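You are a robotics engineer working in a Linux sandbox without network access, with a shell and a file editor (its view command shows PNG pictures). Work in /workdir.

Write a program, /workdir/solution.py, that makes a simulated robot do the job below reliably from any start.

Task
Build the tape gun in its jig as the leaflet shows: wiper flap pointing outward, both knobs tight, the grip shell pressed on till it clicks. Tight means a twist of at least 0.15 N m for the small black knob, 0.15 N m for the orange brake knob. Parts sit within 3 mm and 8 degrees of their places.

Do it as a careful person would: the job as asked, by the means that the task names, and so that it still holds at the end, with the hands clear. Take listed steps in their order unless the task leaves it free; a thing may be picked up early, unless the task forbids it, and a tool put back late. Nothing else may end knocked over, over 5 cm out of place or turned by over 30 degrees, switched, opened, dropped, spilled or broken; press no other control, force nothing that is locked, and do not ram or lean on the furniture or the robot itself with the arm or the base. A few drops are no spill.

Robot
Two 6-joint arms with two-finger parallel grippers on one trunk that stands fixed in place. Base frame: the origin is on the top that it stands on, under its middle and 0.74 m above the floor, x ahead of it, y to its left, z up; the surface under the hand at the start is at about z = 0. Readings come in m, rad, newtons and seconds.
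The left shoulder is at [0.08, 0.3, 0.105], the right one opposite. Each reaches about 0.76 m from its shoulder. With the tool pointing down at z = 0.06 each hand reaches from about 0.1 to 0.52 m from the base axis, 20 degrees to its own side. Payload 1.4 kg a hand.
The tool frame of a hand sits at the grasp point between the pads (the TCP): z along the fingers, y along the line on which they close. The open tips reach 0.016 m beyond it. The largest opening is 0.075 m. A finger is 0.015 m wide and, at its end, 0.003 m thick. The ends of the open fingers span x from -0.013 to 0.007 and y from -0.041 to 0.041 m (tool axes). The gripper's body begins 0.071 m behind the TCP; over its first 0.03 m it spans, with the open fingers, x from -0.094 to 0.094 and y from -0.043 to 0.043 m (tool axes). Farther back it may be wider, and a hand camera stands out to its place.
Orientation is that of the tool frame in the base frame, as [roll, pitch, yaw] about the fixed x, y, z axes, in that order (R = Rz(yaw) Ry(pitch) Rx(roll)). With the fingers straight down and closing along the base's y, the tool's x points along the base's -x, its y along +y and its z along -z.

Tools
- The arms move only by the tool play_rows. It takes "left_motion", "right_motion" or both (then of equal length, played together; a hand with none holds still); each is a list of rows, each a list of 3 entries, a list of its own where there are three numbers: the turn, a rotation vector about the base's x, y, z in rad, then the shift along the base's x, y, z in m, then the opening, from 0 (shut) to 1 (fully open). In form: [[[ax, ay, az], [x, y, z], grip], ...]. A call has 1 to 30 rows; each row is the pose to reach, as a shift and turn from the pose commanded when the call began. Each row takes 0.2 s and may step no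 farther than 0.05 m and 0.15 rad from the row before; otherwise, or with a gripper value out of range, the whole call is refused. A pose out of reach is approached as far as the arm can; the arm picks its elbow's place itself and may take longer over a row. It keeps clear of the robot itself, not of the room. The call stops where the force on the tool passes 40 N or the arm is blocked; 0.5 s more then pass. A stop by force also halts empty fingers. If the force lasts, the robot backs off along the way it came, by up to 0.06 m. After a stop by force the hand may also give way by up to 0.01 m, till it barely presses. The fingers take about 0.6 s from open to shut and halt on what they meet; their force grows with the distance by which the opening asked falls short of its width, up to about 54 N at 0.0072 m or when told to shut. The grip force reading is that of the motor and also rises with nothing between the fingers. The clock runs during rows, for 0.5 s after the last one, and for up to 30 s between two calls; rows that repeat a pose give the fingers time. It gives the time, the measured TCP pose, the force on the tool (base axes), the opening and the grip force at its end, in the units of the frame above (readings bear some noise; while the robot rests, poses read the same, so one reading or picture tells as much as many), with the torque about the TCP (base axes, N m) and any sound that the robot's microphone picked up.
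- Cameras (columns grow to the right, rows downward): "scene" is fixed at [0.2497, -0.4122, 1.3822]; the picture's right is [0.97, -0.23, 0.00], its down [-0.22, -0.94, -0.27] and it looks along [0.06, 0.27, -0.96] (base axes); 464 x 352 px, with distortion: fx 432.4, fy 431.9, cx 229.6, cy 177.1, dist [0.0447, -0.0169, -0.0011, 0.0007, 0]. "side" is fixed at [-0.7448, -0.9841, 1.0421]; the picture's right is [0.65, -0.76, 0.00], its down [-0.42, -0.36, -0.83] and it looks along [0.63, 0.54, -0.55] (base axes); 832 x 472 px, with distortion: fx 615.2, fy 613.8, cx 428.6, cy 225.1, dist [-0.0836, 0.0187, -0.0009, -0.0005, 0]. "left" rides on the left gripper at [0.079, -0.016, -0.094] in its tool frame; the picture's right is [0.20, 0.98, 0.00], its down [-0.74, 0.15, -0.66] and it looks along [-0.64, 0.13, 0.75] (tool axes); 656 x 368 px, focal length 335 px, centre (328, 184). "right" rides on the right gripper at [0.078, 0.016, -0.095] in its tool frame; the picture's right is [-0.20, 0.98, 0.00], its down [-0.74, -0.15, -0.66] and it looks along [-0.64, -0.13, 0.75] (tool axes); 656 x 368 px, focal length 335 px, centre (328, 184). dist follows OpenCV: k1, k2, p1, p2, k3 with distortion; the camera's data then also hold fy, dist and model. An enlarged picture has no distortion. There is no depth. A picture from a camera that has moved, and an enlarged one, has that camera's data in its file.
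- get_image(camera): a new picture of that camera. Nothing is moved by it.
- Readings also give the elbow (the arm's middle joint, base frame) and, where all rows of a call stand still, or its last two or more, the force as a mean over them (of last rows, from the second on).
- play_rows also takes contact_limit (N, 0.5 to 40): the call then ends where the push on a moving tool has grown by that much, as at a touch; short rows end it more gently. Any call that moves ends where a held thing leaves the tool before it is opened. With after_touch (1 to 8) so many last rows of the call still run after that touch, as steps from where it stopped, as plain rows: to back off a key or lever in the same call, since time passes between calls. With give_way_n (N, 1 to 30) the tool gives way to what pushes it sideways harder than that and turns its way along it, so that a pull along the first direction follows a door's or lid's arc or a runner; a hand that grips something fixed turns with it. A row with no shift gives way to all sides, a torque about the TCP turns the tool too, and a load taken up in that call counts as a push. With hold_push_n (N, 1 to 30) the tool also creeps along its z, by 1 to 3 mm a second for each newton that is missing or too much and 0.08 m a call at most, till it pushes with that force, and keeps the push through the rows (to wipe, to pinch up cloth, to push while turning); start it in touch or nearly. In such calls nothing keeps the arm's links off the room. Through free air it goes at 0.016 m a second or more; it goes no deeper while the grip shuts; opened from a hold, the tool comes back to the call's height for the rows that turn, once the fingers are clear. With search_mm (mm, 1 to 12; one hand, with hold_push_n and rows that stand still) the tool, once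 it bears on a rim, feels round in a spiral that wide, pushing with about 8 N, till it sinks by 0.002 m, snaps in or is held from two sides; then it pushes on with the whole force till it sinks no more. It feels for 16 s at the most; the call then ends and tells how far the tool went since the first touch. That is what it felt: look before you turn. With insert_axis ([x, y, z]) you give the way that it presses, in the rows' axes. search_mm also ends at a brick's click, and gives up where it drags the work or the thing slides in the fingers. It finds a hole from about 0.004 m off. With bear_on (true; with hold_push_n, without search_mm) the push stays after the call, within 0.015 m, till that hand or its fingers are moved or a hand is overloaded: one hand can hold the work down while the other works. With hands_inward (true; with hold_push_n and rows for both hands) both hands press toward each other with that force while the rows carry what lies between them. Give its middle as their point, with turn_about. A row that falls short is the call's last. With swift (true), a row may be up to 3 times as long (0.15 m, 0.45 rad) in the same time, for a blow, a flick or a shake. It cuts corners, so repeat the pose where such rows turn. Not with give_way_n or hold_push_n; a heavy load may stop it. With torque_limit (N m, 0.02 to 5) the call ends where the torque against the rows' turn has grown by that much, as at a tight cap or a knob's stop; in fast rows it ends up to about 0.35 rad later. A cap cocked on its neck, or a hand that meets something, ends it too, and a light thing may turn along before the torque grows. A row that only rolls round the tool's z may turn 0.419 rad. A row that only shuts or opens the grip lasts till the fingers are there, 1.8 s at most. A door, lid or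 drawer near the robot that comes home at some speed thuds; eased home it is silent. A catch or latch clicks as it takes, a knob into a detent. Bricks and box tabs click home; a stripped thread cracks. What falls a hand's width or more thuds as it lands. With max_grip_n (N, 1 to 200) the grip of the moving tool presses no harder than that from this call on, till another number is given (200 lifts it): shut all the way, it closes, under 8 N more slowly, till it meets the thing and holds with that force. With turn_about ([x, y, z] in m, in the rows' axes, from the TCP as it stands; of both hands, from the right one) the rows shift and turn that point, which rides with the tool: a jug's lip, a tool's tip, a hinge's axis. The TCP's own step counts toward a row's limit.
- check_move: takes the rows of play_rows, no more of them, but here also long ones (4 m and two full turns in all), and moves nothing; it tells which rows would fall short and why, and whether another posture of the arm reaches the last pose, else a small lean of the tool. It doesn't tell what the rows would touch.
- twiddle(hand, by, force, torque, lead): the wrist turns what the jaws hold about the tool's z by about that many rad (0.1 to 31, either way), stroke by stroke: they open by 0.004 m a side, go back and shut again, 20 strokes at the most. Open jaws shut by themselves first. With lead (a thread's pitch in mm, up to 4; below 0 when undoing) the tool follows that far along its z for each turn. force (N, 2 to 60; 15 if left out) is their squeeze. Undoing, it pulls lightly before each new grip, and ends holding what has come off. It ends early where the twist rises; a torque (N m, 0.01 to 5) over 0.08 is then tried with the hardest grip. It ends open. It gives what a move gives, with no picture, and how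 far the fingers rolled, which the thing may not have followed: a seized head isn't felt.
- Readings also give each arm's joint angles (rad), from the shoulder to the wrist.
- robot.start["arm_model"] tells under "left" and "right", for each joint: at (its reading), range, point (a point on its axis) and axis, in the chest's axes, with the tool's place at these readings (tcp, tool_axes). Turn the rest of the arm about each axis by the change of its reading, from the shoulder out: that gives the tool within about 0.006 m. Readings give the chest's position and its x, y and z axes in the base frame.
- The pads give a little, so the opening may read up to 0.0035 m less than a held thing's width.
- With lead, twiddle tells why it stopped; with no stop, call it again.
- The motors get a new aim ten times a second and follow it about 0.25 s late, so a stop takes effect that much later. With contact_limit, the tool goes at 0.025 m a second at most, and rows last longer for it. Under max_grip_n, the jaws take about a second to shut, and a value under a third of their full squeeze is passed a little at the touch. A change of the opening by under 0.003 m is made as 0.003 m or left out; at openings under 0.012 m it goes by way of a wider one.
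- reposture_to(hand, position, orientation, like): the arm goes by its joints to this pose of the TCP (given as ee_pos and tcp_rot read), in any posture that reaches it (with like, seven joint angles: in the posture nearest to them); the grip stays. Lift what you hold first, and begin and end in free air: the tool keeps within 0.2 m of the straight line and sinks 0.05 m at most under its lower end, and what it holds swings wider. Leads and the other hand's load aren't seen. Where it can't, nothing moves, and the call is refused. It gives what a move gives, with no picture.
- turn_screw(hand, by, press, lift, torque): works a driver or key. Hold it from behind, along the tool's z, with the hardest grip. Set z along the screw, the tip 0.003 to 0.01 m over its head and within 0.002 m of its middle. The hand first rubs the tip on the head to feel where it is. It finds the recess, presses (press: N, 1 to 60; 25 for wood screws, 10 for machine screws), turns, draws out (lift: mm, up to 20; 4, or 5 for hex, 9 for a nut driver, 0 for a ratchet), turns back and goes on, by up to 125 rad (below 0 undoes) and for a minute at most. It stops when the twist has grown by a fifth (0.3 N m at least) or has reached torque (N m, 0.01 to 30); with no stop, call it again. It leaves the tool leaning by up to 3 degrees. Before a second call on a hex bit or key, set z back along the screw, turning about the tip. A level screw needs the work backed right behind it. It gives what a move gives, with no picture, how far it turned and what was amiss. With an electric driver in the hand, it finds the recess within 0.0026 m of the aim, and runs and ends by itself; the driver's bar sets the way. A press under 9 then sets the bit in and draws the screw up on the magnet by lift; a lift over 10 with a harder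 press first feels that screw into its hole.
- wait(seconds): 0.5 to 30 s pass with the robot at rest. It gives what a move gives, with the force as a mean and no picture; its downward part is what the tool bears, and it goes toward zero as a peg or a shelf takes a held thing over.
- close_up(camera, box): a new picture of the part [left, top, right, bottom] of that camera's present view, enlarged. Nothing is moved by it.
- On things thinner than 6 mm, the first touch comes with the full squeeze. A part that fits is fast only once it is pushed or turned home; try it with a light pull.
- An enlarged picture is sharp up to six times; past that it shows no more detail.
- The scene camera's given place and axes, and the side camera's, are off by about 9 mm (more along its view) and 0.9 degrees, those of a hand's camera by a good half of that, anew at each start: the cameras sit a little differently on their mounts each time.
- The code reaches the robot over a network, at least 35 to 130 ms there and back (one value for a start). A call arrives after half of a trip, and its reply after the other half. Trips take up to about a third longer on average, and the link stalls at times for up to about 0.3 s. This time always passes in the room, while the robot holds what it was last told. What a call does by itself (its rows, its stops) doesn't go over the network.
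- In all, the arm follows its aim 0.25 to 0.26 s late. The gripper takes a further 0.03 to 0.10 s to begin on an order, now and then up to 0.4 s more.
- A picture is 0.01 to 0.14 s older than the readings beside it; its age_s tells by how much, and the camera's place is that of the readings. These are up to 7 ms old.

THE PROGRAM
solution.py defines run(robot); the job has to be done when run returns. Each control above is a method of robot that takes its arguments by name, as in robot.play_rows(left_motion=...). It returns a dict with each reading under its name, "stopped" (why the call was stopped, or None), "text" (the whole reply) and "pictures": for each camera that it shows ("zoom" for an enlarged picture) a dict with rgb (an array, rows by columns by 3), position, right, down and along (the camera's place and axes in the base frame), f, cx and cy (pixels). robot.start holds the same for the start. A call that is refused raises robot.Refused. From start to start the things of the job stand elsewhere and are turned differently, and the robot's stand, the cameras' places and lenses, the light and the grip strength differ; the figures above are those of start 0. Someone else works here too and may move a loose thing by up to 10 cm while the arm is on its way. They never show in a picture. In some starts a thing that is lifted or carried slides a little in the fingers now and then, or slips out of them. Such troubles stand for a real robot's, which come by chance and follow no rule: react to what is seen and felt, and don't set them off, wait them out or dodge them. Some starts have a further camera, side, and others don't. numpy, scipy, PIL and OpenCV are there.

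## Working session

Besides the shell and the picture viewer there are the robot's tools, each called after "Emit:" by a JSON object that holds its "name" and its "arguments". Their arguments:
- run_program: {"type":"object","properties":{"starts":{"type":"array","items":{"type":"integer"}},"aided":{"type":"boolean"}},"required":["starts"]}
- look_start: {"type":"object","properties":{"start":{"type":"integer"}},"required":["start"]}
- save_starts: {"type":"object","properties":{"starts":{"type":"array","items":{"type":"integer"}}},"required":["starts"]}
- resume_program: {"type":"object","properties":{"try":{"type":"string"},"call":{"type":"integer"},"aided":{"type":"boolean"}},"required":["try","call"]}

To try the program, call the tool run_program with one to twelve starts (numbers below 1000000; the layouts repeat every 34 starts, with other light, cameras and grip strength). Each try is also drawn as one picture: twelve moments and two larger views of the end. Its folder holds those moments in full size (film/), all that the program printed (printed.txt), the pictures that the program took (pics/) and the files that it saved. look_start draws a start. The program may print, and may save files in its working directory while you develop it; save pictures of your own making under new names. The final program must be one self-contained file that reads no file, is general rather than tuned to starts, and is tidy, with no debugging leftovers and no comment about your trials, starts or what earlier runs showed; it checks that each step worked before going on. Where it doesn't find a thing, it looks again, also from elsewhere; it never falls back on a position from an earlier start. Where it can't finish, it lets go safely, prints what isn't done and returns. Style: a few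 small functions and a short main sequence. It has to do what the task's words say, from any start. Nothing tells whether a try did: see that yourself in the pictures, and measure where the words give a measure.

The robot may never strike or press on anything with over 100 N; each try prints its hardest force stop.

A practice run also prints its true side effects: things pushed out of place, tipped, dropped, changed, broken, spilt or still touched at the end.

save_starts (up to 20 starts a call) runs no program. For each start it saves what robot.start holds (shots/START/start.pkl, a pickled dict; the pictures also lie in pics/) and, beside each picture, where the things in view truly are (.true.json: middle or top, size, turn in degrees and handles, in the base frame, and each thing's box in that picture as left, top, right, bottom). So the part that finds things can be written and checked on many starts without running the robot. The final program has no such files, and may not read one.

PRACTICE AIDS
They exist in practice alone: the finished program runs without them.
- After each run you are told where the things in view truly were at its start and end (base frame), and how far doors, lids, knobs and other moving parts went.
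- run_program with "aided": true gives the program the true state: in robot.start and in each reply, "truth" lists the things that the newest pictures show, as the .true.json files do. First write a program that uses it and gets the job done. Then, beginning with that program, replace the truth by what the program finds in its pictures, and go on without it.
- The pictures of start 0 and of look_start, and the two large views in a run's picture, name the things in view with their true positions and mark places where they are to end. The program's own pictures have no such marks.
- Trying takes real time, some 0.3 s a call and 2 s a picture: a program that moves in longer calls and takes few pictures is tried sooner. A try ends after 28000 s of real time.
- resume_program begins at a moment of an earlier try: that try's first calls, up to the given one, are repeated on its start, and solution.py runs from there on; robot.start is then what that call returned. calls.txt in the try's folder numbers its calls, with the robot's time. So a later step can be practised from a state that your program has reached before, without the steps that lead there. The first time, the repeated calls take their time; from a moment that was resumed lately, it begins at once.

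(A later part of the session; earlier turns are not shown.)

```bash
cd /workdir && cat src/c_*.py src/d_*.py
```

```text
# ---------------------------------------------------------------- measuring by edges

class Photo:
    def __init__(self, picture):
        self.rgb, self.f = picture['rgb'], picture['f']
        self.centre = np.array([picture['cx'], picture['cy']]) - .5
        self.size = np.array(self.rgb.shape[1::-1])
        u, _, v = np.linalg.svd(np.array([picture['right'], picture['down'], picture['along']]).T)
        self.T = pose(u @ v, picture['position'])
        self.zoom = 1.
        smooth = cv2.GaussianBlur((self.rgb / np.float32(255)) ** .75 * 255, (0, 0), .7)
        gx, gy = (cv2.Scharr(smooth, cv2.CV_32F, *d) / 32 for d in ((1, 0), (0, 1)))
        self.slopes = np.dstack([(gx * gx - gy * gy).mean(2), (2 * gx * gy).mean(2)])

    def project(self, points):
        return points[..., :2] / np.maximum(points[..., 2:], 1e-3) * self.f + self.centre

    def outline(self, shape, T, covers=()):
        """The edge points in view of a shape at T in the camera: in the shape, in the picture, and their normals."""
        eye = inv(T)[:3, 3]
        points, tangents = shape.edges(eye)
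        seen = apply(T, points)
        uv = self.project(seen)
        ok = (seen[:, 2] > .02) & (uv > 2).all(1) & (uv < self.size - 3).all(1)
        ok[ok] = ~shape.hides(points[ok], eye)
        for cover, place, grow in covers:
            ok[ok] = ~cover.hides(apply(inv(place), seen[ok]), inv(place)[:3, 3], grow)
        if ok.any():  # Edges that fall together in the picture count once.
            cell = max(1.5, .0009 * self.f / np.median(seen[ok, 2]))
            ok = np.flatnonzero(ok)[np.unique(np.round(uv[ok] / cell) @ (1, 4096), return_index=True)[1]]
        along = self.project(seen[ok] + 1e-4 * tangents[ok] @ T[:3, :3].T) - uv[ok]
        return points[ok], uv[ok], along[:, ::-1] * (1, -1) / np.maximum(np.linalg.norm(along, axis=1, keepdims=True), 1e-9)

    def nearest_edges(self, uv, normals, reach):
        """How far along each normal the picture has an edge, and how sure that is."""
        steps = np.arange(-np.ceil(reach) - 1, np.ceil(reach) + 1.1, .5)
        g = cv2.remap(self.slopes, np.float32(uv[:, None] + steps[:, None] * normals[:, None]), None, cv2.INTER_LINEAR)
        nx, ny = normals[:, :1], normals[:, 1:]
        g = np.sqrt(np.maximum(0, g[..., 0] * (nx * nx - ny * ny) + g[..., 1] * 2 * nx * ny))
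        before, middle, after, steps = g[:, :-4], g[:, 2:-2], g[:, 4:], steps[2:-2]
        sure = ((middle >= g[:, 1:-3]) & (middle > g[:, 3:-1])) * middle ** 2 / (middle ** 2 + 16)
        best = np.arange(len(uv)), (sure * np.sqrt(middle) * np.exp(-1.5 * (steps / reach) ** 2)).argmax(1)
        a, b, c = before[best], middle[best], after[best]
        return steps[best[1]] + np.clip((a - c) / np.minimum(2 * (a - 2 * b + c), -1e-6), -.6, .6), sure[best]

    def jacobian(self, T, points, normals):
        seen = apply(T, points)
        g = np.c_[normals, -(normals * seen[:, :2]).sum(1) / seen[:, 2]] * self.f / seen[:, 2:] @ T[:3, :3]
        return np.c_[g, np.cross(points, g)]

    def slide(self, shape, T, span, covers=()):
        """Slides the outline over the picture by up to span pixels; gives the best score and pose."""
        _, uv, normals = self.outline(shape, T, covers)
        if len(uv) < 8:
            return 0., T
        bins = np.round(np.arctan2(normals[:, 1], normals[:, 0]) / np.pi * 8).astype(int) % 8
        width = 2 * span + 1
        total = np.zeros((width, width), np.float32)
        for b in np.unique(bins):
            edges = np.maximum(0, self.slopes @ np.float32([np.cos(b * np.pi / 4), np.sin(b * np.pi / 4)]))
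            edges = np.pad(cv2.GaussianBlur(edges / (edges + 60), (0, 0), 1.5), span, constant_values=.15)
            for u, v in uv[bins == b].round().astype(int):
                total += edges[v:v + width, u:u + width]
        best = np.array(np.unravel_index(total.argmax(), total.shape))[::-1] - span
        old, new = (np.r_[uv.mean(0) + d - self.centre, self.f] for d in (0, best))
        return total.max() / len(uv), pose(rot(np.cross(old, new) / np.linalg.norm(old) / np.linalg.norm(new))) @ T


Fit = namedtuple('Fit', 'T information share count')


def fit(photos, shape, T, trust, reaches, covers=(), prior=None):
    """Moves the shape's pose T in the camera till its edges lie on those of the photos."""
    prior = T if prior is None else prior
    for reach in reaches:
        rows = []
        for photo in photos:
            points, uv, normals = photo.outline(shape, T, covers)
            if len(uv):
                k = photo.zoom ** .5
                offsets, sure = photo.nearest_edges(uv, normals, reach * k)
                rows.append((photo.jacobian(T, points, normals) / k, offsets / k, sure))
        if not rows:
            return Fit(T, np.zeros((6, 6)), 0., 0)
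        J, offsets, sure = (np.concatenate(column) for column in zip(*rows))
        pull, step = trust @ untwist(inv(T) @ prior), np.zeros(6)
        for k in .6, .45, .3, .3:
            w = sure / (1 + ((offsets - J @ step) / (k * reach)) ** 2) ** 2 / max(1, reach / 2) ** 2
            information = J.T * w @ J
            step = np.linalg.solve(information + trust, J.T * w @ offsets + pull)
        T = T @ twist(step)
    return Fit(T, information, float(np.mean(sure * (abs(offsets - J @ step) < 1))), len(offsets))


WIDE, NARROW = (10, 8, 6, 5, 4, 3, 3, 2, 2), (3, 3, 2, 2, 1.5)


def best_fit(fits):
    """The fit that agrees best with the photo, where one with few edges in view counts for less."""
    most = max(found.count for found in fits) + 1
    return max(fits, key=lambda found: found.share * np.sqrt(found.count / most))


def polished(photo, shape, starts, trust, covers, guises):
    """The best fit from these starts and from others, scattered about the first of them and about the best so far."""
    attempt = lambda T: fit([photo], shape, photo.slide(shape, T, 24, covers)[1], trust, NARROW, covers)
    found, random = best_fit([attempt(T) for T in starts]), np.random.default_rng(0)
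    middle = shift(*np.vstack(shape.solids).mean(0))
    spread = np.linalg.cholesky(np.linalg.inv(adjoint(middle).T @ trust @ adjoint(middle) / 9 + weights(*[.002] * 3, *[.06] * 3)))
    for k in range(90):
        if k > 20 and found.share > .92 - .003 * k:
            break
        T = (starts[0], found.T, found.T @ guises[k // 3 % len(guises)])[k % 3]
        found = best_fit([found, attempt(T @ middle @ twist(spread @ random.normal(size=6)) @ inv(middle))])
    return found


# ---------------------------------------------------------------- arms

JAWS = .075
SAG = np.array([0, .001, .005, .005, 0, 0])
# Camera mount, joint zeros, place of the foot and sag of three joints: how far each may be off.
SPREAD = np.array([.005] * 3 + [.008] * 3 + [.05] * 6 + [.02, .02, .008, .02, .02, .03] + [.001, .002, .002])
PLAY = np.diag([.0005] * 3 + [.002] * 3) ** 2
SHAKE = np.array([1, 1, -1, 1, -1, 1.])
Load = namedtuple('Load', 'part T width')


class Arm:
    """One arm, with a model of its errors that it learns from its views of the jig."""

    def __init__(self, robot, hand):
        self.robot, self.hand = robot, hand
        self.errors, self.views, self.bias = np.zeros(len(SPREAD)), [], np.eye(4)
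        self.seen_mount, self.mount_weight, self.offsets = MOUNT[hand], np.zeros((6, 6)), []
        self.grip, self.load, self.parked, self.heard = 1., None, False, ''
        self.read(robot.start)
        self.aim, self.rests = self.q, 0

    def read(self, reply):
        q, side = reply[self.hand + '_joint angles'], SIDE[self.hand]
        self.q = np.array([-side * q[0], q[1], q[3] - np.pi / 2, q[4] - np.pi / 2, side * (q[5] - np.pi / 2), side * q[6]])
        self.opening, self.force = reply[self.hand + '_opening'], np.array(reply[self.hand + '_force'])
        self.elbow = np.array(reply[self.hand + '_elbow'])
        self.heard += str(reply.get('heard', ''))
        note('   heard', reply['heard']) if reply.get('heard') else None  #DEV
        return reply

    def bend(self, q, errors):
        return errors[6:12] + (SAG + np.concatenate([[0], errors[18:], [0, 0]])) * gravity(q)

    def model(self, q, errors):
        return twist(errors[12:18]) @ forward(self.hand, q + self.bend(q, errors))

    def tool(self, q=None):
        """Where the tool truly is at these readings."""
        return self.bias @ self.model(self.q if q is None else q, self.errors)

    def joints(self, T):
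        """The readings at which the tool truly is at T, or None."""
        q = inverse(self.hand, inv(self.bias @ twist(self.errors[12:18])) @ T)
        return None if q is None else q - self.bend(q - self.errors[6:12], self.errors)

    def slack(self, T):
        """How far the joints stay from their limits at T; below zero out of reach."""
        q = self.joints(T)
        return -1. if q is None else min((q - LOWEST).min(), (HIGHEST - q).min())

    def mount(self):
        return MOUNT[self.hand] @ twist(self.errors[:6])

    def camera(self):
        return self.tool() @ self.mount()

    def fingers(self, grow=.0015):
        return finger_shape(self.opening + (.002 if self.load else 0)), inv(self.mount()), grow

    def wrist(self, T):
        """The frame of the link before the last joint, with the tool at T."""
        q = self.joints(T)
        return T @ shift(-.044) @ turn(z=0 if q is None else q[5])

    def placed(self, T, points):
        """Points of the hand, together with those of the wrist, with the tool at T."""
        return np.vstack([apply(T, points), apply(self.wrist(T), WRIST_SKIN)])

    def body(self):
        """A rough shape of the whole arm."""
        T, shape = self.tool(), Shape()
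        joints = foot(self.hand), foot(self.hand) + (0, 0, .105), self.elbow, (self.wrist(T) @ shift(z=-.24))[:3, 3]
        for ends in zip(joints, joints[1:]):
            shape.hull(np.vstack([at(circle(0, 0, 45, 8), z) + end * 1000 for z in (-30, 30) for end in ends]))
        for link, place in (palm_shape(self.hand), T), (finger_shape(self.opening), T), (WRIST, self.wrist(T)):
            for corners in link.solids:
                shape.hull(apply(place, corners) * 1000)
        return shape

    def photo(self):
        """A photo from the hand camera. The place given with it, less its usual offset, tells the joint angles of that moment."""
        photo = Photo(self.robot.get_image(camera=self.hand)['pictures'][self.hand])
        T = photo.T @ inv(MOUNT[self.hand])
        self.offsets.append(untwist(inv(T) @ forward(self.hand, self.q)))
        q = inverse(self.hand, T @ twist(np.median(self.offsets, axis=0)))
        self.q = self.q if q is None else q
        return photo

    def close_up(self, photo, points):
        """An enlarged photo of these points of the camera's frame."""
        uv = np.clip(photo.project(points), 0, photo.size - 1)
        half = min(.5, max(1 / 12, ((np.ptp(uv, axis=0) + 24) / photo.size).max() / 2)) * photo.size
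        middle = np.clip((uv.min(0) + uv.max(0)) / 2, half, photo.size - half)
        box = np.r_[middle - half, middle + half].round().astype(int).tolist()
        enlarged = Photo(self.robot.close_up(camera=self.hand, box=box)['pictures']['zoom'])
        enlarged.zoom = enlarged.f / photo.f
        return enlarged

    def misfit(self, errors, q, camera):
        mount = MOUNT[self.hand] @ twist(errors[:6])
        return untwist(inv(self.model(q, errors)) @ camera @ inv(mount))

    def learn(self, camera, doubt):
        """Takes in the true pose of the camera at the present readings; doubt is its covariance in the tool's frame."""
        self.views.append((self.q, camera, np.linalg.cholesky(np.linalg.inv(doubt + PLAY)).T))
        self.views = self.views[:12] + self.views[12:][-24:]

        def residuals(errors):
            mount = untwist(self.seen_mount @ inv(MOUNT[self.hand] @ twist(errors[:6])))
            return np.concatenate([errors / SPREAD, self.mount_weight @ mount] +
                                  [weight @ self.misfit(errors, q, seen) for q, seen, weight in self.views])

        for _ in range(3 if len(self.views) < 6 else 1):
            r = residuals(self.errors)
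            J = np.array([residuals(self.errors + step) - r for step in np.eye(len(SPREAD)) * 1e-6]).T / 1e-6
            self.errors = self.errors - np.linalg.lstsq(J, r, rcond=None)[0]
        rest = PLAY @ np.linalg.solve(doubt + PLAY, self.misfit(self.errors, self.q, camera))
        T = self.model(self.q, self.errors)
        self.bias = shift(*T[:3, :3] @ rest[:3])

    def play(self, path, opening=None, **options):
        """Runs through a list of joint angles, a row for each; gives the last reply."""
        self.grip = self.grip if opening is None else float(np.clip(opening / JAWS, 0, 1))
        for first in range(0, len(path), 30):
            start, rows = forward(self.hand, self.aim), []
            for q in path[first:first + 30]:
                T = forward(self.hand, q)
                rows.append([rotvec(T[:3, :3] @ start[:3, :3].T).tolist(), (T[:3, 3] - start[:3, 3]).tolist(), self.grip])
            try:
                reply = self.read(self.robot.play_rows(**{self.hand + '_motion': rows}, **options))
            except self.robot.Refused as refusal:
                raise Trouble('a move of the %s arm was refused: %s' % (self.hand, refusal))
            if 'out of reach' in reply['text']:
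                reply['stopped'] = reply['stopped'] or 'out of reach'
            self.aim, self.rests = (self.q, 0) if reply['stopped'] else (q, self.rests)
            note('   stopped:', reply['stopped']) if reply['stopped'] else None  #DEV
            if self.load and self.opening < self.load.width - .006:
                part, self.load = self.load.part, None
                raise Trouble('the %s slipped out of the fingers' % part.name)
            if reply['stopped']:
                break
        return reply

    def steps(self, a, b, pace=.03):
        """Joint angles from a to b, starting and ending gently."""
        poses = [forward(self.hand, a + (b - a) * t) for t in np.linspace(0, 1, 9)]
        n = int(8 * 1.3 * max(max(distance(A, B) / pace, angle(A, B) / .13) for A, B in zip(poses, poses[1:]))) + 1
        t = np.arange(1, n + 1) / n
        return list(a + np.outer(t - .25 * np.sin(2 * np.pi * t) / (2 * np.pi), b - a))

    def straight(self, T, pace=.01):
        """Joint angles along a straight line of the tool from the present aim to T."""
        start = self.tool(self.aim)
        x = untwist(inv(start) @ T)
        n = int(max(np.linalg.norm(x[:3]) / pace, np.linalg.norm(x[3:]) / .1)) + 1
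        path = [self.joints(start @ twist(x * (i + 1) / n)) for i in range(n)]
        if any(q is None for q in path):
            raise Trouble('a move is out of reach')
        return path

    def move(self, T, pace=.01, opening=None, **options):
        return self.play(self.straight(T, pace), opening, **options)

    def withdraw(self, length):
        """Draws the tool back along its axis, as far as the arm reaches."""
        path = [self.joints(self.tool(self.aim) @ shift(z=-d)) for d in np.linspace(0, length, 7)]
        return self.play([self.aim, *takewhile(lambda q: q is not None, path[1:])])

    def settle(self, T, size=.02, rows=24):
        """Goes to T with a fading shake, which keeps the joints' friction from holding the tool off its aim."""
        path = self.straight(T)
        path += [path[-1] + SHAKE * size * (1 - k / (rows - 1)) * (-1) ** k for k in range(rows)]
        reply = self.play(path)
        self.rests += 1
        self.aim = self.aim + (self.q - self.aim) / min(self.rests, 4)
        return reply

    def wiggle(self, T, radius, rows=30):
        """Goes to T while circling ever wider about the way, so that a hole finds its post."""
        line = self.straight(T, distance(self.tool(self.aim), T) / (rows * .4) + 1e-6)
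        path = []
        for k in range(rows):
            fade = min(1, (rows - 1 - k) / 5)
            r = radius * min(1, .4 + k / rows) * fade
            q = self.joints(shift(r * np.cos(1.75 * k), r * np.sin(1.75 * k)) @ self.tool(line[min(k, len(line) - 1)]))
            path.append((line[-1] if q is None else q) + SHAKE * .012 * fade * (-1) ** k)
        return self.play(path)

    def jaws(self, opening, **options):
        return self.play([self.aim] * 3, opening, **options)
```

```bash
cd /workdir && cat src/e_*.py src/f_*.py
```

```text
# ---------------------------------------------------------------- parts and room

Grasp = namedtuple('Grasp', 'T width cost seats')
TILTS, STEEP = range(-20, 51, 10), (-50, 50)


def grasps(point, width, depth, tilts=TILTS, yaws=(0,), cost=0., seats=True):
    """Tool poses in a part's frame that hold point (mm) so deep beyond the TCP, tilted about the closing line.

    Those that do not seat the part only serve to lay it down anew."""
    return [Grasp(aimed(np.array(point) / 1000, np.radians(yaw), np.radians(tilt)) @ shift(z=-depth / 1000),
                  width / 1000, cost + min(abs(tilt - 5), 50) / 30, seats) for yaw in yaws for tilt in tilts]


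def upside_down(height):
    return shift(z=height / 1000) @ turn(x=np.pi)


def fallen_grasps(lie, point, width, yaw=0):
    """Grasps of a part that has fallen to the pose lie, where point is taken from the table: two steep ones
    that point toward yaw, to turn it over, and plain ones to shift it."""
    holds = grasps(point, width, 12, (46,), (yaw,)) + grasps(point, width, 12, (-42,), (yaw + 180,))
    holds += grasps((point[0], 0, point[2] - 2), width, 12, (0, 20), (yaw, yaw + 180))
    return [g._replace(T=inv(lie) @ g.T, seats=False) for g in holds]


def spun(lies, count, whole=2 * np.pi):
    return [turn(z=whole * k / count) @ lie for lie in lies for k in range(count)]


def tipped(reach, height):
    """Poses of a flat part on either end, so far past the point of balance that it falls right side up."""
    return [shift(y=-reach / 1000, z=height / 1000) @ turn(x=1.25) @ shift(y=reach / 1000) @ turn(z=a) for a in (0, np.pi)]


class Part:
    def __init__(self, name, shape, colour, seat, top, turns, holds, flip=0, falls=(), halfway=None, guises=()):
        """In mm: its seat on the frame and the top of what it is slipped over. It looks alike in so many turns
        about its z, and also upside down where flip gives its height. It may have fallen over by the rotations in falls;
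        it is righted by way of the first of these, or of halfway. It is easily mistaken for itself moved by one of guises."""
        self.name, self.shape, self.colour, self.holds = name, shape, colour, holds
        self.seat, self.rise = shift(*np.array(seat) / 1000), (top - seat[2]) / 1000
        self.round = turns > 6
        self.flips = [np.eye(4)] + [upside_down(flip)] * bool(flip)
        self.turns = [over @ turn(z=2 * np.pi * k / turns) for over in self.flips[:1 + self.round] for k in range(turns)]
        self.skin = shape.skin(.005)
        self.guises = [np.eye(4), *guises]
        self.upright = spun([np.eye(4)], 1 if turns > 2 else 30 // turns, 2 * np.pi / turns)
        fallen = [self.laid(turn(*np.radians(fall))) for fall in falls]
        self.lies = self.upright + [T for lie in fallen for T in (spun([lie], 24) if lie[2, 2] > -.9 else [up @ lie for up in self.upright])]
        self.halfway = halfway or fallen[:1]
        self.perch = {'black knob': .006, 'orange knob': .0065, 'grip shell': .001}.get(name, 0.)
        self.T, self.upset, self.seated, self.missed_at = None, False, False, []

    def laid(self, T):
        """The pose in which the part rests at the origin, turned as at T."""
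        return shift(z=-(self.skin @ T[2, :3]).min()) @ pose(T[:3, :3])

    def middle(self):
        return apply(self.T, self.skin.mean(0))


def round_grasps(width, *heights):
    upright = [grasp for k, z in enumerate(heights) for grasp in grasps((0, 0, z), width, 3, cost=.4 * k)]
    far = grasps((0, 0, 43), width, 10, (55, 60), cost=2, seats=False)
    fallen = grasps((0, 0, 37), width, 12, STEEP, seats=False) + grasps((0, 0, 25), width, 11, (90, -90, 110, -110), seats=False)
    return upright + far + fallen


def knob_grasps(width):
    upright = [grasp for tilt in TILTS for grasp in grasps((0, 0, 9.5 + abs(tilt) / 12), width, 9, (tilt,), (30,), max(0, tilt - 20) / 30)]
    return upright + grasps((0, 0, 10.5), width, 12, (46, -43, 90, -90, 110, -110), (30,), 1, False) + fallen_grasps(upside_down(16), (0, 0, 8.5), width, 30)


def wiper_grasps():
    holds = grasps((0, 0, 26), 16, 3, yaws=(0, 180)) + grasps((0, 0, 38), 16, 3, yaws=(0, 180), cost=.5)
    holds += grasps((-14, 0, 36), 44, 12, STEEP, (90, -90), seats=False)
    holds += grasps((-14, 0, 25), 44, 12, (-110, -90, 90, 110), (90, -90), seats=False)
    holds += grasps((0, 0, 37), 16, 10, STEEP, (0, 180), seats=False) + grasps((0, 0, 25), 16, 10, (-90, 90), (0, 180), seats=False)
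    return holds + [g._replace(T=shift(z=.025) @ turn(x=side * np.pi / 2) @ g.T)
                    for side in (1, -1) for g in grasps((0, 0, 0), 50, 10, (-20, 0, 20), (0, 180), seats=False)]


def cover_grasps():
    holds = grasps((0, 0, 5), 56, 11.5, yaws=(90, -90))
    holds += [g._replace(T=shift(y=y) @ g.T, cost=g.cost + 1, seats=False) for g in holds for y in (.024, -.024)]
    return holds + fallen_grasps(upside_down(8), (0, 22, 7.8), 56, -90) + fallen_grasps(upside_down(8), (0, -22, 7.8), 56, 90)[:2]


def shell_grasps():
    holds = [grasp for y in (0, 22, -22) for grasp in grasps((0, y, 9), 29, 9, yaws=(90,), cost=abs(y) / 20)]
    holds += [g._replace(T=g.T @ shift(z=.0085) @ turn(x=lean) @ shift(z=-.012), seats=False) for g in holds for lean in (.2, -.2)]
    holds += fallen_grasps(upside_down(16), (0, 25, 9), 29, -90)
    return holds + [grasp for end in (1, -1) for grasp in fallen_grasps(turn(y=np.pi / 2), (8, 25 * end, 0), 16, -90 * end)]


def tape_gun_parts():
    """The parts in the order of the leaflet."""
    side, over, lobes = [(90, 0, 0)], [(180, 0, 0)], [turn(z=np.radians(a)) for a in (30, 15, 45)]
    leaning = [turn(x=.17), turn(x=-.17), turn(z=.2), turn(z=-.2)]
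    either_way = [turn(z=np.pi)] + leaning + [turn(z=np.pi) @ lean for lean in leaning]
    hub = round_grasps(36.5, 31) + fallen_grasps(upside_down(52), (0, 0, 50.5), 54)
    disc = grasps((0, 0, 9), 22, 10.5) + fallen_grasps(upside_down(13), (0, 0, 11.8), 52)
    return [
        Part('pressure roller', roller_shape(15, 0), 'black', (-54, 38, 15), 76, 36, round_grasps(30, 28, 38), 50, side),
        Part('guide roller', roller_shape(7.5, .7), 'brass', (-20, 26, 15), 76, 36, round_grasps(15, 28, 38), 50, side),
        Part('wiper', wiper_shape(), 'red', (-60, 80, 15), 67, 1, wiper_grasps(), 50, side + [(0, 90, 0)], guises=leaning[::-1]),
        Part('cover', cover_shape(), 'green', (-40, 54, 67), 89, 1, cover_grasps(), 0, over, tipped(38, 5), either_way),
        Part('black knob', knob_shape(11.45, 6.7, 3.32), 'black', (-26, 80, 75), 89, 6, knob_grasps(22), 0, side + over, guises=lobes),
        Part('hub', hub_shape(), 'green', (41, 66, 15), 94, 36, hub, 0, [(100, 0, 0)] + over),
        Part('tape roll', roll_shape(), 'brass', (41, 66, 18.5), 94, 36, round_grasps(58, 29), 48, side),
        Part('retaining disc', disc_shape(), 'white', (41, 66, 67), 94, 36, disc, 0, over, tipped(26, 26)[:1]),
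        Part('orange knob', knob_shape(14.31, 7.7, 4.32), 'brass', (41, 66, 80), 94, 6, knob_grasps(28), 0, side + over, guises=lobes),
        Part('grip shell', shell_shape(), 'black', (36, -48, 40), 46, 2, shell_grasps(), 0, over + [(0, 90, 0)], tipped(50, 3)[:1],
             [shift(y=.012), shift(y=-.012)]),
    ]


REST = Shape().block(rect(-87, 117, 190, 258), 0, 8).block(rect(42, 49, 205, 243), 8, 16).block(rect(89, 96, 205, 243), 8, 16)
REST.block(circle(-59, 224, 4, 8), 8, 30).block(circle(-8, 224, 4, 8), 8, 30)
WALL = Shape().block(rect(460, 520, -1000, 1000), 0, 220)
ROBOT = Shape().block(circle(0, 0, 55), 0, 60).block(circle(0, 0, 50), 0, 125)
for level in range(100, 600, 25):
    ROBOT.block(circle(36 - .36 * level, 0, 22, 12), level, level + 25)
for side in SIDE.values():
    ROBOT.block(circle(60, 300 * side, 60), 0, 170).block(rect(20, 100, 300 * side - 105, 300 * side + 105), 0, 12)


class Relief:
    """A height map of all that stands on the table."""
    CELL, CORNER, MARGINS = .0015, np.array([-.45, -.9]), (.0015, .004, .008, .015)

    def __init__(self, things):
        heights = np.zeros((1200, 1000), np.float32)
        solids = [apply(T, corners) for shape, T in things for corners in shape.solids]
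        for corners in sorted(solids, key=lambda c: c[:, 2].max()):
            outline = cv2.convexHull(np.int32((corners[:, :2] - self.CORNER) / self.CELL * 16))
            cv2.fillConvexPoly(heights, outline, float(corners[:, 2].max()), shift=4)
        self.maps = []
        for margin in self.MARGINS:
            disc = cv2.getStructuringElement(cv2.MORPH_ELLIPSE, (2 * int(margin / self.CELL - .4) + 1,) * 2)
            grown = cv2.dilate(heights, disc)
            self.maps.append(np.where(grown > 0, grown + margin, 0))

    def hits(self, points, level=0):
        u, v = np.clip((points[:, :2] - self.CORNER) / self.CELL + .5, 0, (999, 1199)).astype(int).T
        return points[:, 2] < self.maps[level][v, u]

    def room(self, points):
        """How many of the growing margins these points keep; 0 where they would touch something."""
        points = points[self.hits(points, -1)]
        for level in range(len(self.maps)):
            if self.hits(points, level).any():
                return level
        return len(self.maps)


# ---------------------------------------------------------------- finding things by colour

# Shades as log(red / green), log(green / blue) and log(green), each less that of the table.
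SHADES = [('table', 0, 0, 0), ('table', 0, 0, -.35), ('wood', .07, .32, .25), ('wood', .07, .28, -.05),
          ('yellow', .12, .9, .2), ('yellow', .2, 1.2, -.3), ('orange', .22, .45, .1), ('orange', .28, .42, -.5),
          ('orange', .45, .6, -.1), ('orange', .6, .7, -.6), ('red', .9, 0, -.6), ('red', .7, 0, -1),
          ('green', -.75, -.05, .1), ('green', -.65, 0, -.6), ('white', -.08, -.18, .4), ('grey', -.13, -.23, -.15),
          ('black', -.05, -.15, -.7), ('black', -.02, -.08, -1.2)]
CODE = dict(table=0, wood=1, yellow=2, orange=4, red=8, green=16, white=32, grey=64, black=128)
CODE.update(amber=1 | 4, brass=1 | 2 | 4, dark=64 | 128, neutral=32 | 64 | 128, any=255)


def top_view(pictures):
    """One photo that looks straight down from the camera of these pictures, at a millimetre to the pixel.

    The later pictures are enlarged parts of the first, and are brought to its brightness."""
    x, y, z = pictures[0]['position']
    view = dict(position=(x, y, z), right=(0, -1, 0), down=(-1, 0, 0), along=(0, 0, -1), f=z * 1000,
                cx=(.8 - y) * 1000, cy=(.95 - x) * 1000)
    lens = lambda p: np.array([[p['f'], 0, p['cx'] - .5], [0, p['f'], p['cy'] - .5], [0, 0, 1]]) @ [p['right'], p['down'], p['along']]
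    warp = lambda p, image: cv2.warpPerspective(image, lens(view) @ np.linalg.inv(lens(p)), (1600, 1100))
    whole = warp(pictures[0], np.maximum(pictures[0]['rgb'], 1))
    view['rgb'] = whole.copy()
    for picture in pictures[1:]:
        tile, inside = warp(picture, picture['rgb']), warp(picture, np.full(picture['rgb'].shape[:2], 255, np.uint8)) == 255
        if inside.any():
            gain = np.median((whole[inside][::7] + 1.) / (tile[inside][::7] + 1.), axis=0)
            view['rgb'][inside] = np.clip(tile[inside] * gain, 1, 255)
    return Photo(view)


def colour_codes(rgb):
    """The code of each pixel's colour."""
    r, g, b = np.log(rgb + np.float32(12)).transpose(2, 0, 1)
    tones = np.dstack([r - g, g - b, .4 * g])
    tan = (abs(tones[..., 0] - .12) < .15) & (abs(tones[..., 1] - .35) < .2)
    tones -= np.median(tones[tan][::5], axis=0) if tan.any() else 0
    shades = np.float32([s[1:] for s in SHADES]) * np.float32([1, 1, .4])
    nearest = np.array([(row @ shades.T - (shades ** 2).sum(1) / 2).argmax(1) for row in tones])
    return np.uint8([CODE[s[0]] for s in SHADES])[nearest] * cv2.erode(np.uint8(rgb.any(2)), np.ones((7, 7)))


def sketch(photo, shape, T, colour, border):
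    """The colour codes that a shape at T would show, and the corner of this sketch in the photo."""
    T = inv(photo.T) @ T
    faces = [(corners, colour) for corners in shape.solids]
    faces += [(corners, own) for corners, own in shape.patches if (inv(T)[2, 3] > corners[0, 2]) == (corners[0, 2] > 0)]
    faces = [(np.clip(photo.project(apply(T, corners)), -500, photo.size + 500), own) for corners, own in faces]
    corner = np.min([uv.min(0) for uv, _ in faces], axis=0).astype(int) - border
    size = np.max([uv.max(0) for uv, _ in faces], axis=0).astype(int) + border + 1 - corner
    codes = np.zeros(size[::-1], np.uint8)
    for uv, own in faces:
        cv2.fillConvexPoly(codes, cv2.convexHull(np.int32((uv - corner) * 16)), CODE[own], shift=4)
    return codes, corner


def window(image, corner, size):
    return cv2.warpAffine(image, np.float32([[1, 0, -corner[0]], [0, 1, -corner[1]]]), tuple(map(int, size)), flags=cv2.INTER_NEAREST)


def blank(photo, codes, shape, T, colour, margin):
    """Takes out of the codes what a known shape explains."""
    drawn, corner = sketch(photo, shape, T, colour, margin)
    for code in np.unique(drawn)[1:]:
        mask = cv2.dilate(np.uint8(drawn == code), np.ones((2 * margin + 1,) * 2, np.uint8))
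        codes &= ~(window(mask, -corner, photo.size) * code)


def likeness(photo, codes, shape, T, colour, span):
    """How well the colours fit the shape within span pixels of T, and where they fit best."""
    drawn, corner = sketch(photo, shape, T, colour, 6)
    seen = window(codes, corner - span, np.array(drawn.shape[::-1]) + 2 * span)
    grown = [cv2.dilate(np.uint8(drawn > 0), np.ones((k, k), np.uint8)) for k in (3, 11)]
    around = grown[1] - grown[0]
    areas = {code: (drawn == code).sum() for code in np.unique(drawn) if 0 < code < 255}
    score = -.5 * cv2.matchTemplate(np.float32(seen & (255 - CODE[colour]) > 0), np.float32(around / around.sum()), cv2.TM_CCORR)
    for code, area in areas.items():
        pattern = (drawn == code) / np.sqrt(area) / np.sqrt(list(areas.values())).sum()
        pattern = pattern - (code == CODE[colour]) * around / around.sum()
        score = score + cv2.matchTemplate(np.float32(seen & code > 0), np.float32(pattern), cv2.TM_CCORR)
    v, u = np.array(np.unravel_index(score.argmax(), score.shape)) - span
    scale = 1 - apply(T, np.vstack(shape.solids))[:, 2].mean() / photo.T[2, 3]
    return score.max(), shift(-v * scale / 1000, -u * scale / 1000) @ T


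def best_match(photo, codes, shape, colour, lies, floor=lambda p: 0., doubt=lambda T: 0.):
    """The score and the pose of the best likeness over all blobs of this colour; lies are the poses to try."""
    blobs = cv2.morphologyEx(np.uint8(codes & CODE[colour] > 0), cv2.MORPH_OPEN, np.ones((2, 2), np.uint8))
    _, _, stats, middles = cv2.connectedComponentsWithStats(cv2.dilate(blobs, np.ones((5, 5), np.uint8)))
    corners = np.vstack(shape.solids)
    reach = np.ptp(corners, axis=0).max() * 1000
    best = 0., None
    for (_, _, width, height, area), uv in zip(stats[1:], middles[1:]):
        if not reach ** 2 / 16 < area < reach ** 2 * 6 + 5000:
            continue
        ray = photo.T[:3, :3] @ np.r_[(uv - photo.centre) / photo.f, 1]
        level = lambda z: photo.T[:3, 3] + ray * (photo.T[2, 3] - z)
        for lie in lies:
            middle = apply(lie, corners.min(0) + np.ptp(corners, axis=0) / 2)
            T = shift(*level(middle[2] + floor(level(middle[2]))) - middle) @ lie
            score, T = likeness(photo, codes, shape, T, colour, int(.4 * max(width, height, reach)))
            best = max(best, (score - .08 * (lie[2, 2] < .9) - doubt(T), T), key=lambda m: m[0])
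    return best


def resting(T, height, tilt):
    """The trust in the pose T of a thing that lies on the table, whose height and tilt may be off by so much."""
    move = adjoint(pose(T[:3, :3]))
    return move.T @ weights(.01, .01, height, tilt, tilt, .2) @ move


def refined(photo, shape, T):
    """The fit of a resting shape, moved along the table till its edges agree with the photo."""
    found = fit([photo], shape, inv(photo.T) @ T, resting(T, 1e-5, 1e-4), WIDE[3:])
    return found._replace(T=photo.T @ found.T)
```

```bash
cd /workdir && cat src/g_cell.py
```

```text
# ---------------------------------------------------------------- the work place

Way = namedtuple('Way', 'cost T')
Plan = namedtuple('Plan', 'cost arm grasp source goal relay')
BACK = .045
PARKINGS = (1.45, .24), (2.2, .4), (.5, .24), (-.3, .36)


class Cell:
    """The robot and what is known of the things before it."""

    def __init__(self, robot):
        self.robot = robot
        self.arms = [Arm(robot, hand) for hand in SIDE]
        self.parts = tape_gun_parts()
        self.jig = self.leaflet = self.calm = None
        self.trying, self.failed = None, []

    def seat(self, part):
        return self.jig @ part.seat

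    def perch(self, part):
        """Where a part stays when it is let go on its post, before it is fastened."""
        return shift(z=part.perch) @ self.seat(part)

    def relief(self, without=None, ahead=False):
        """All that stands about, but for one part; with ahead, as it will stand when it is this part's turn."""
        built = self.parts[:self.parts.index(without)] if ahead else []
        things = [(ROBOT, np.eye(4))] + [(p.shape, self.seat(p) if p in built else p.T)
                                         for p in self.parts if p is not without and p.T is not None]
        if self.jig is not None:
            things += [(JIG, self.jig), (REST, self.jig), (WALL, self.jig)]
        if self.leaflet is not None:
            things.append((STAND, self.leaflet))
        return Relief(things)

    def failures(self, arm, T):
        """How often a step went wrong with this arm at about this pose."""
        return sum(other is arm and distance(T, bad) < .03 and angle(T, bad) < .3 for other, bad in self.failed)

    def is_free(self, arm, T):
        clear = min(np.linalg.norm((T[:3, 3] - foot(arm.hand))[:2]), np.linalg.norm(T[:2, 3])) > .16
        return clear and arm.slack(T) > .02 and self.relief().room(arm.placed(T, hand_points(arm.hand, JAWS))) > 2

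    def covers(self, arm, camera, without=None):
        """What may hide edges from the camera of this arm."""
        things = [(p.shape, inv(camera) @ p.T, .001) for p in self.parts if p is not without and p.T is not None]
        if arm.load:
            things.append((arm.load.part.shape, inv(arm.mount()) @ arm.load.T, .003))
        if without is not None:
            things.append((JIG, inv(camera) @ self.jig, -.001))
        return things + [arm.fingers()]


def raised(arm, T, z):
    """Joint angles with the tool lifted to the height z, tilted outward as far as the reach asks."""
    p = np.r_[T[:2, 3], max(z, T[2, 3])]
    out = (p - foot(arm.hand)) * (1, 1, 0)
    out /= np.linalg.norm(out)
    for k in range(24):
        lifted = pose(rot(np.cross(out, (0, 0, .05 * k))) @ T[:3, :3], p - out * .004 * k)
        if arm.slack(lifted) > .02:
            return arm.joints(lifted)
    return arm.joints(T) if arm.slack(T) > -1 else arm.aim


def routes(arm, start, goal):
    """Lists of joint angles that lead from the present aim to the goal: low and direct ones first."""
    end = arm.joints(goal)
    for reach in None, .33, .26:
        for z in 0, .05, .08, .1, .13, .16, .19, .22, .26:
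            a, b = raised(arm, start, z), raised(arm, goal, z)
            over = [] if reach is None else [raised(arm, aimed(foot(arm.hand) + reach * np.r_[np.cos(q[0]), np.sin(q[0]), 0], q[0], .2), max(z, .13))
                                             for q in (a, b)]
            yield [arm.aim, a, *over, b, end]


def crowding(arm, corners, points, relief):
    """How much a route lacks of the room that it should keep, which is less near its ends."""
    ends, lack = [arm.tool(q) for q in (corners[0], corners[-1])], 0
    for a, b in zip(corners, corners[1:]):
        for t in np.linspace(0, 1, int(abs(b - a).max() / .025) + 2):
            T = arm.tool(a + (b - a) * t)
            away = min(np.linalg.norm((T - end)[:2, 3]) + .05 * angle(T, end) for end in ends)
            placed = arm.placed(T, points)
            room = relief.room(placed) * (placed[:, 2].min() > min(.012 if arm.load else .058, 2 * away - .002))
            lack += max(0, min(4, 1 + int(away / .008)) - room) ** 2
    return lack


def drive(cell, arm, goal, limit=np.inf):
    """Takes the tool to the pose goal over all that is in the way, and no higher than needed.

    It stays where it is if every route is more crowded than limit."""
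    if arm.slack(goal) < -.02:
        raise Trouble('a pose is out of the reach of the %s arm' % arm.hand)
    relief, points = cell.relief(), hand_points(arm.hand, arm.opening)
    if arm.load:
        points = np.vstack([points, apply(arm.load.T, arm.load.part.skin)])
    lack, corners = np.inf, None
    for route in routes(arm, arm.tool(arm.aim), goal):
        lack, corners = min((lack, corners), (crowding(arm, route, points, relief), route), key=lambda r: r[0])
        if not lack:
            break
    note('   travel lack', lack) if lack else None  #DEV
    if lack > limit:
        raise Trouble('the %s arm has no free way' % arm.hand)
    legs = [arm.steps(a, b) + [b] for a, b in zip(corners, corners[1:]) if abs(b - a).max() > .004]
    reply = arm.play([q for leg in legs for q in leg] + [corners[-1]] * 2)
    arm.rests, arm.parked = 0, False
    if reply['stopped'] or distance(arm.tool(), goal) > .025:
        raise Trouble('the %s arm was held up on its way' % arm.hand)


def waiting_pose(arm, yaw, reach):
    return aimed(foot(arm.hand) + (reach * np.cos(yaw), reach * np.sin(yaw), .2), yaw, 2.5 * reach - .4)


def park(cell, arm, parking=PARKINGS[0]):
    T = waiting_pose(arm, parking[0] * SIDE[arm.hand], parking[1])
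    if arm.parked != parking and cell.is_free(arm, T):
        drive(cell, arm, T)
        arm.parked = parking


def travel(cell, arm, goal, limit=np.inf):
    """Takes the tool to the pose goal, with the other arm out of the way."""
    for other in cell.arms:
        if other is not arm:
            park(cell, other)
    drive(cell, arm, goal, limit)


def measure_mount(arm):
    """Finds the camera's true place on the hand from the outline of the open fingers."""
    shape, nominal, photo = finger_shape(arm.opening), inv(MOUNT[arm.hand]), arm.photo()
    T = max((photo.slide(shape, shift(z=dz) @ nominal, 40) for dz in np.linspace(-.015, .015, 7)), key=lambda s: s[0])[1]
    T = pose(nominal[:3, :3], T[:3, 3])
    found = fit([photo], shape, T, weights(*[.006] * 3, *[.007] * 3), (8, 6, 4, 3, 3, 2, 2), prior=nominal)
    arm.seen_mount = inv(found.T)
    arm.mount_weight = np.linalg.cholesky(np.linalg.inv(np.linalg.inv(found.information + np.eye(6)) + PLAY / 4)).T
    arm.errors[:6] = untwist(nominal @ arm.seen_mount)
    note('mount', arm.hand, round(found.share, 2), (arm.errors[:6] * 1000).round(1))  #DEV
    return found.share > .5


def sight_jig(cell, arm, photo, span=0):
    """Corrects the arm by a photo of the jig; span is how many pixels it may be off. Tells whether it was seen."""
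    camera = arm.camera()
    covers, expected = cell.covers(arm, camera), inv(camera) @ cell.jig
    T = expected
    if span:
        rolls = np.linspace(-.09, .09, 7) if span > 40 else [0]
        T = max((photo.slide(JIG, turn(z=a) @ expected, span, covers) for a in rolls), key=lambda s: s[0])[1]
    loose = weights(*[.01] * 3, *[.03] * 3)
    found = fit([photo], JIG, T, loose, WIDE if span else WIDE[2:], covers)
    if found.share < .35 or found.count < 60:
        note('   jig not seen', found.share, found.count)  #DEV
        return False
    move = adjoint(arm.mount() @ found.T)
    before = arm.tool()  #DEV
    arm.learn(cell.jig @ inv(found.T), move @ np.linalg.inv(found.information / 4 + loose) @ move.T)
    keep('jig', photo, JIG, found, covers, d=(arm.tool() - before)[:3, 3])  #DEV
    return True


def calibration_poses(cell, arm, count):
    """Tool poses from which the hand camera sees the jig, with the joints as different as can be."""
    relief, points, random = cell.relief(), hand_points(arm.hand, JAWS), np.random.default_rng(0)
    middle = apply(cell.jig, np.array([0, .03, .03]))
    out = middle - foot(arm.hand)
    choices = []
    for _ in range(700):
        yaw = np.arctan2(out[1], out[0]) + random.uniform(-1.7, 1.7)
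        T = aimed(middle, yaw, random.uniform(-.3, .6), random.uniform(-.25, .25))
        camera = T @ arm.mount()
        T[:3, 3] += middle - apply(camera, np.r_[random.uniform(-.05, .05), random.uniform(-.04, .02), random.uniform(.24, .45)])
        near = min(np.linalg.norm((T[:3, 3] - foot(arm.hand))[:2]), np.linalg.norm(T[:2, 3]) + .03)
        if T[2, 3] > .1 and near > .2 and arm.slack(T) > .12 and relief.room(arm.placed(T @ shift(z=.025), points)) == 4 and arm.joints(T)[2] < .6:
            choices.append((T, np.r_[arm.joints(T), 6 * T[:3, 3]]))
    picked = [min(choices, key=lambda c: abs(c[1][5]) + 10 * abs(np.linalg.norm(c[0][:3, 3] - middle) - .2))]
    while len(picked) < count:
        picked.append(max(choices, key=lambda c: min(np.linalg.norm(c[1] - p[1]) for p in picked)))
    tour = picked[:1]
    while len(tour) < count:
        tour.append(min((p for p in picked if all(p is not t for t in tour)), key=lambda p: np.linalg.norm(p[1] - tour[-1][1])))
    return [T for T, _ in tour]


def calibrate(cell, arm):
    for T in calibration_poses(cell, arm, 10):
        try:
            travel(cell, arm, T, 0)
        except Trouble:
            continue
        sight_jig(cell, arm, arm.photo(), 80 if len(arm.views) < 4 else 30)
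    if len(arm.views) < 5:
        raise Trouble('the %s hand camera does not find the jig' % arm.hand)


# ---------------------------------------------------------------- planning

def gape(grasp, spare):
    return min(JAWS, grasp.width + 2 * spare)


def best_way(cell, arm, part, grasp, place, relief, rise=0.):
    """The cheapest tool pose for this grasp of the part at place, over the part's like poses; None if there is none.

    With a rise, the part is to be lowered from that far above."""
    ways = []
    for spin in part.turns:
        T = place @ spin @ grasp.T
        slack = arm.slack(T) if T[2, 2] < -.3 and abs(T[2, 1]) < .33 else -1
        if slack > .05:
            near, far = (arm.slack(T @ shift(z=-back)) + .02 for back in (BACK / 2, BACK))
            slack = min(slack, near, far if rise else max(far, .051), arm.slack(shift(z=rise + .012) @ T))
        if slack > .05:
            q = arm.joints(T)
            strain = .15 * q[5] ** 2 + 8 * max(0, .2 - slack) + 10 * max(0, q[2] - .6) + 10 * max(0, abs(T[2, 1]) - .09)
            ways.append(Way(strain + 2 * cell.failures(arm, T), T))
    points, best = hand_points(arm.hand, gape(grasp, .004 if rise else .007)), None
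    for way in sorted(ways, key=lambda w: w.cost):
        if best and best.cost < way.cost:
            break
        placed = arm.placed(way.T, points)
        room = min(relief.room(placed - way.T[:3, 2] * back) for back in (0, BACK / 2, BACK)) * (placed[:, 2].min() > 0)
        cost = way.cost + (np.inf, 2., .6, .15, 0.)[room]
        if room and (best is None or cost < best.cost):
            best = Way(cost, way.T)
    return best


def options(cell, part, place, relief, rise=0., among=None):
    """The arms and grasps that can hold the part at place, each with its best way; costs add to those of among."""
    among = [(arm, grasp, Way(grasp.cost, None)) for arm in cell.arms for grasp in part.holds] if among is None else among
    found = [(arm, grasp, best_way(cell, arm, part, grasp, place, relief, rise), before) for arm, grasp, before in among]
    return [(arm, grasp, Way(way.cost + before.cost, (way.T, before.T))) for arm, grasp, way, before in found if way]


def free_spots(cell, part, T, groups):
    """Free places on the table for the part that is now at T; those first that are handiest for an arm of each group."""
    relief, feet = cell.relief(part), [foot(hand) for hand in SIDE]
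    known = [p.T[:3, 3] for p in cell.parts if p.T is not None] + feet + list(apply(cell.jig, at(rect(-.12, .15, -.2, .3), 0)))
    table = ConvexHull(np.array(known)[:, :2]).equations
    radius = np.linalg.norm(apply(pose(T[:3, :3]), part.skin)[:, :2], axis=1).max() + .005
    around = at(np.vstack([circle(0, 0, radius * k, 36) for k in (0, .3, .6, .8, 1)]), .001)
    spots = [np.array([x, y, 0]) for x in np.arange(.1, .56, .02) for y in np.arange(-.5, .51, .02)]
    spots = [p for p in spots if (table[:, :2] @ p[:2] + table[:, 2]).max() < 0 and relief.room(around + p) == 4]
    spots.sort(key=lambda p: sum(min(abs(np.linalg.norm(p - foot(arm.hand)) - .33) for arm in group) for group in groups)
               + .1 * np.linalg.norm(p - T[:3, 3]) + 5 * max(0, .21 - np.linalg.norm(p)))
    apart = []
    for p in spots:
        if all(np.linalg.norm(p - other) > .05 for other in apart):
            apart.append(p)
    return apart[:40]


def cheapest(found):
    return min(found, key=lambda option: option[2].cost, default=None)


def hemmed_in(cell, part):
    """Whether the part is much easier to take now than when the gun has grown beside it."""
    if part.T is None or distance(part.T, cell.jig @ shift(y=.06)) > .22:
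        return False
    later = cheapest(options(cell, part, part.T, cell.relief(part, ahead=True)))
    if later and later[2].cost < 2.8:
        return False
    now = cheapest(options(cell, part, part.T, cell.relief(part)))
    return now is not None and (later is None or now[2].cost < later[2].cost - 1)


def relays(cell, part, lies, onward):
    """Plans that lay the part down in one of these lies where one of the onward grasps can take it."""
    now, later = cell.relief(part), cell.relief(part, ahead=True)
    plans, taking = [], options(cell, part, part.T, now)
    groups = [{option[0] for option in group} for group in (onward, taking)]
    for tried, spot in enumerate(free_spots(cell, part, part.T, groups) if all(groups) else ()):
        if plans and tried > 4:
            break
        for place in (shift(*spot) @ lie for lie in lies):
            first = cheapest(options(cell, part, place, now, .001, taking))
            second = first and cheapest(options(cell, part, place, later, 0, onward))
            if second:
                arm, grasp, (cost, (goal, (source, _))) = first
                plans.append(Plan(cost + second[2].cost + 1, arm, grasp, source, goal, place))
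    return plans


def slides(cell, part):
    """The shifts by which the part can slide over the table, those first that end in the most room."""
    relief, skin, middle = cell.relief(part), apply(part.T, part.skin) + (0, 0, .003), part.middle() * (1, 1, 0)
    around, found = at(np.vstack([circle(0, 0, r) for r in (.02, .04, .06, .09, .12)]), .001), []
    for direction in at(circle(0, 0, 1), 0):
        free = lambda length: relief.hits(skin + length * direction).sum() <= relief.hits(skin).sum() * (1 - length / .04) * (length < .04)
        found += [length * direction for length in takewhile(free, np.arange(.01, .12, .01)) if length > .025]
    unhandy = lambda p: min(abs(np.linalg.norm(p - foot(hand)) - .33) for hand in SIDE)
    return sorted(found, key=lambda way: relief.hits(around + middle + way).mean() + 2 * unhandy(middle + way) + np.linalg.norm(way) / 2)


def drag_plan(cell, part):
    """An arm, a tool pose with the shut fingertips on top of the part, and a shift toward more room."""
    relief, middle = cell.relief(part), part.middle()
    top = max(apply(part.T, part.skin), key=lambda p: p[2] - .3 * np.linalg.norm((p - middle)[:2]))
    for way, tilt, swing, arm in product(slides(cell, part)[::3], (.1, .4, .7, 1.), (0, .7, -.7, 1.4, -1.4), cell.arms):
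        out = top - foot(arm.hand)
        T = aimed(top, np.arctan2(out[1], out[0]) + swing, tilt) @ shift(z=-.015)
        poses = [shift(*way * t + (0, 0, z)) @ T for t in (0, .5, 1) for z in (0, .025)]
        if not cell.failures(arm, T) and all(arm.slack(P) > .05 for P in poses):
            placed = np.vstack([arm.placed(P, hand_points(arm.hand, 0)) for P in poses])
            if placed[:, 2].min() > 0 and relief.room(placed):
                return arm, T, way
    raise Trouble('no hand can get at the %s' % part.name)


def is_steep(part, grasp, T):
    """Whether the grasp, with the part at T, is tilted enough to give it a quarter turn."""
    return any(abs(y) < .15 and -.77 < z < -.6 for _, y, z, _ in ((T @ spin @ grasp.T)[2] for spin in part.turns))


def make_plan(cell, part):
    """How to take the part to its seat if it is its turn, or else to a place on the table from where it can go on."""
    relief, plans = cell.relief(part, ahead=True), []
    holds = [(arm, grasp, Way(grasp.cost, None)) for arm in cell.arms for grasp in part.holds]
    seating = options(cell, part, shift(z=part.perch * .7) @ cell.seat(part), relief, part.rise, [hold for hold in holds if hold[1].seats])
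    if all(p.seated for p in cell.parts[:cell.parts.index(part)]):
        plans = [Plan(cost, arm, grasp, source, goal, None)
                 for arm, grasp, (cost, (source, (goal, _))) in options(cell, part, part.T, relief, 0, seating)]
    if min((plan.cost for plan in plans), default=np.inf) > 4.5:
        plans += relays(cell, part, part.upright, seating)
    for lies, T in ((part.halfway, np.eye(4)), ([part.laid(part.T)], part.T)) if part.T[2, 2] < .5 else ():
        plans = plans or relays(cell, part, spun(lies, 12), [hold for hold in holds if is_steep(part, hold[1], T)])
    if not plans:
        raise Trouble('no grasp takes the %s to its place' % part.name)
    return min(plans, key=lambda plan: plan.cost)
```

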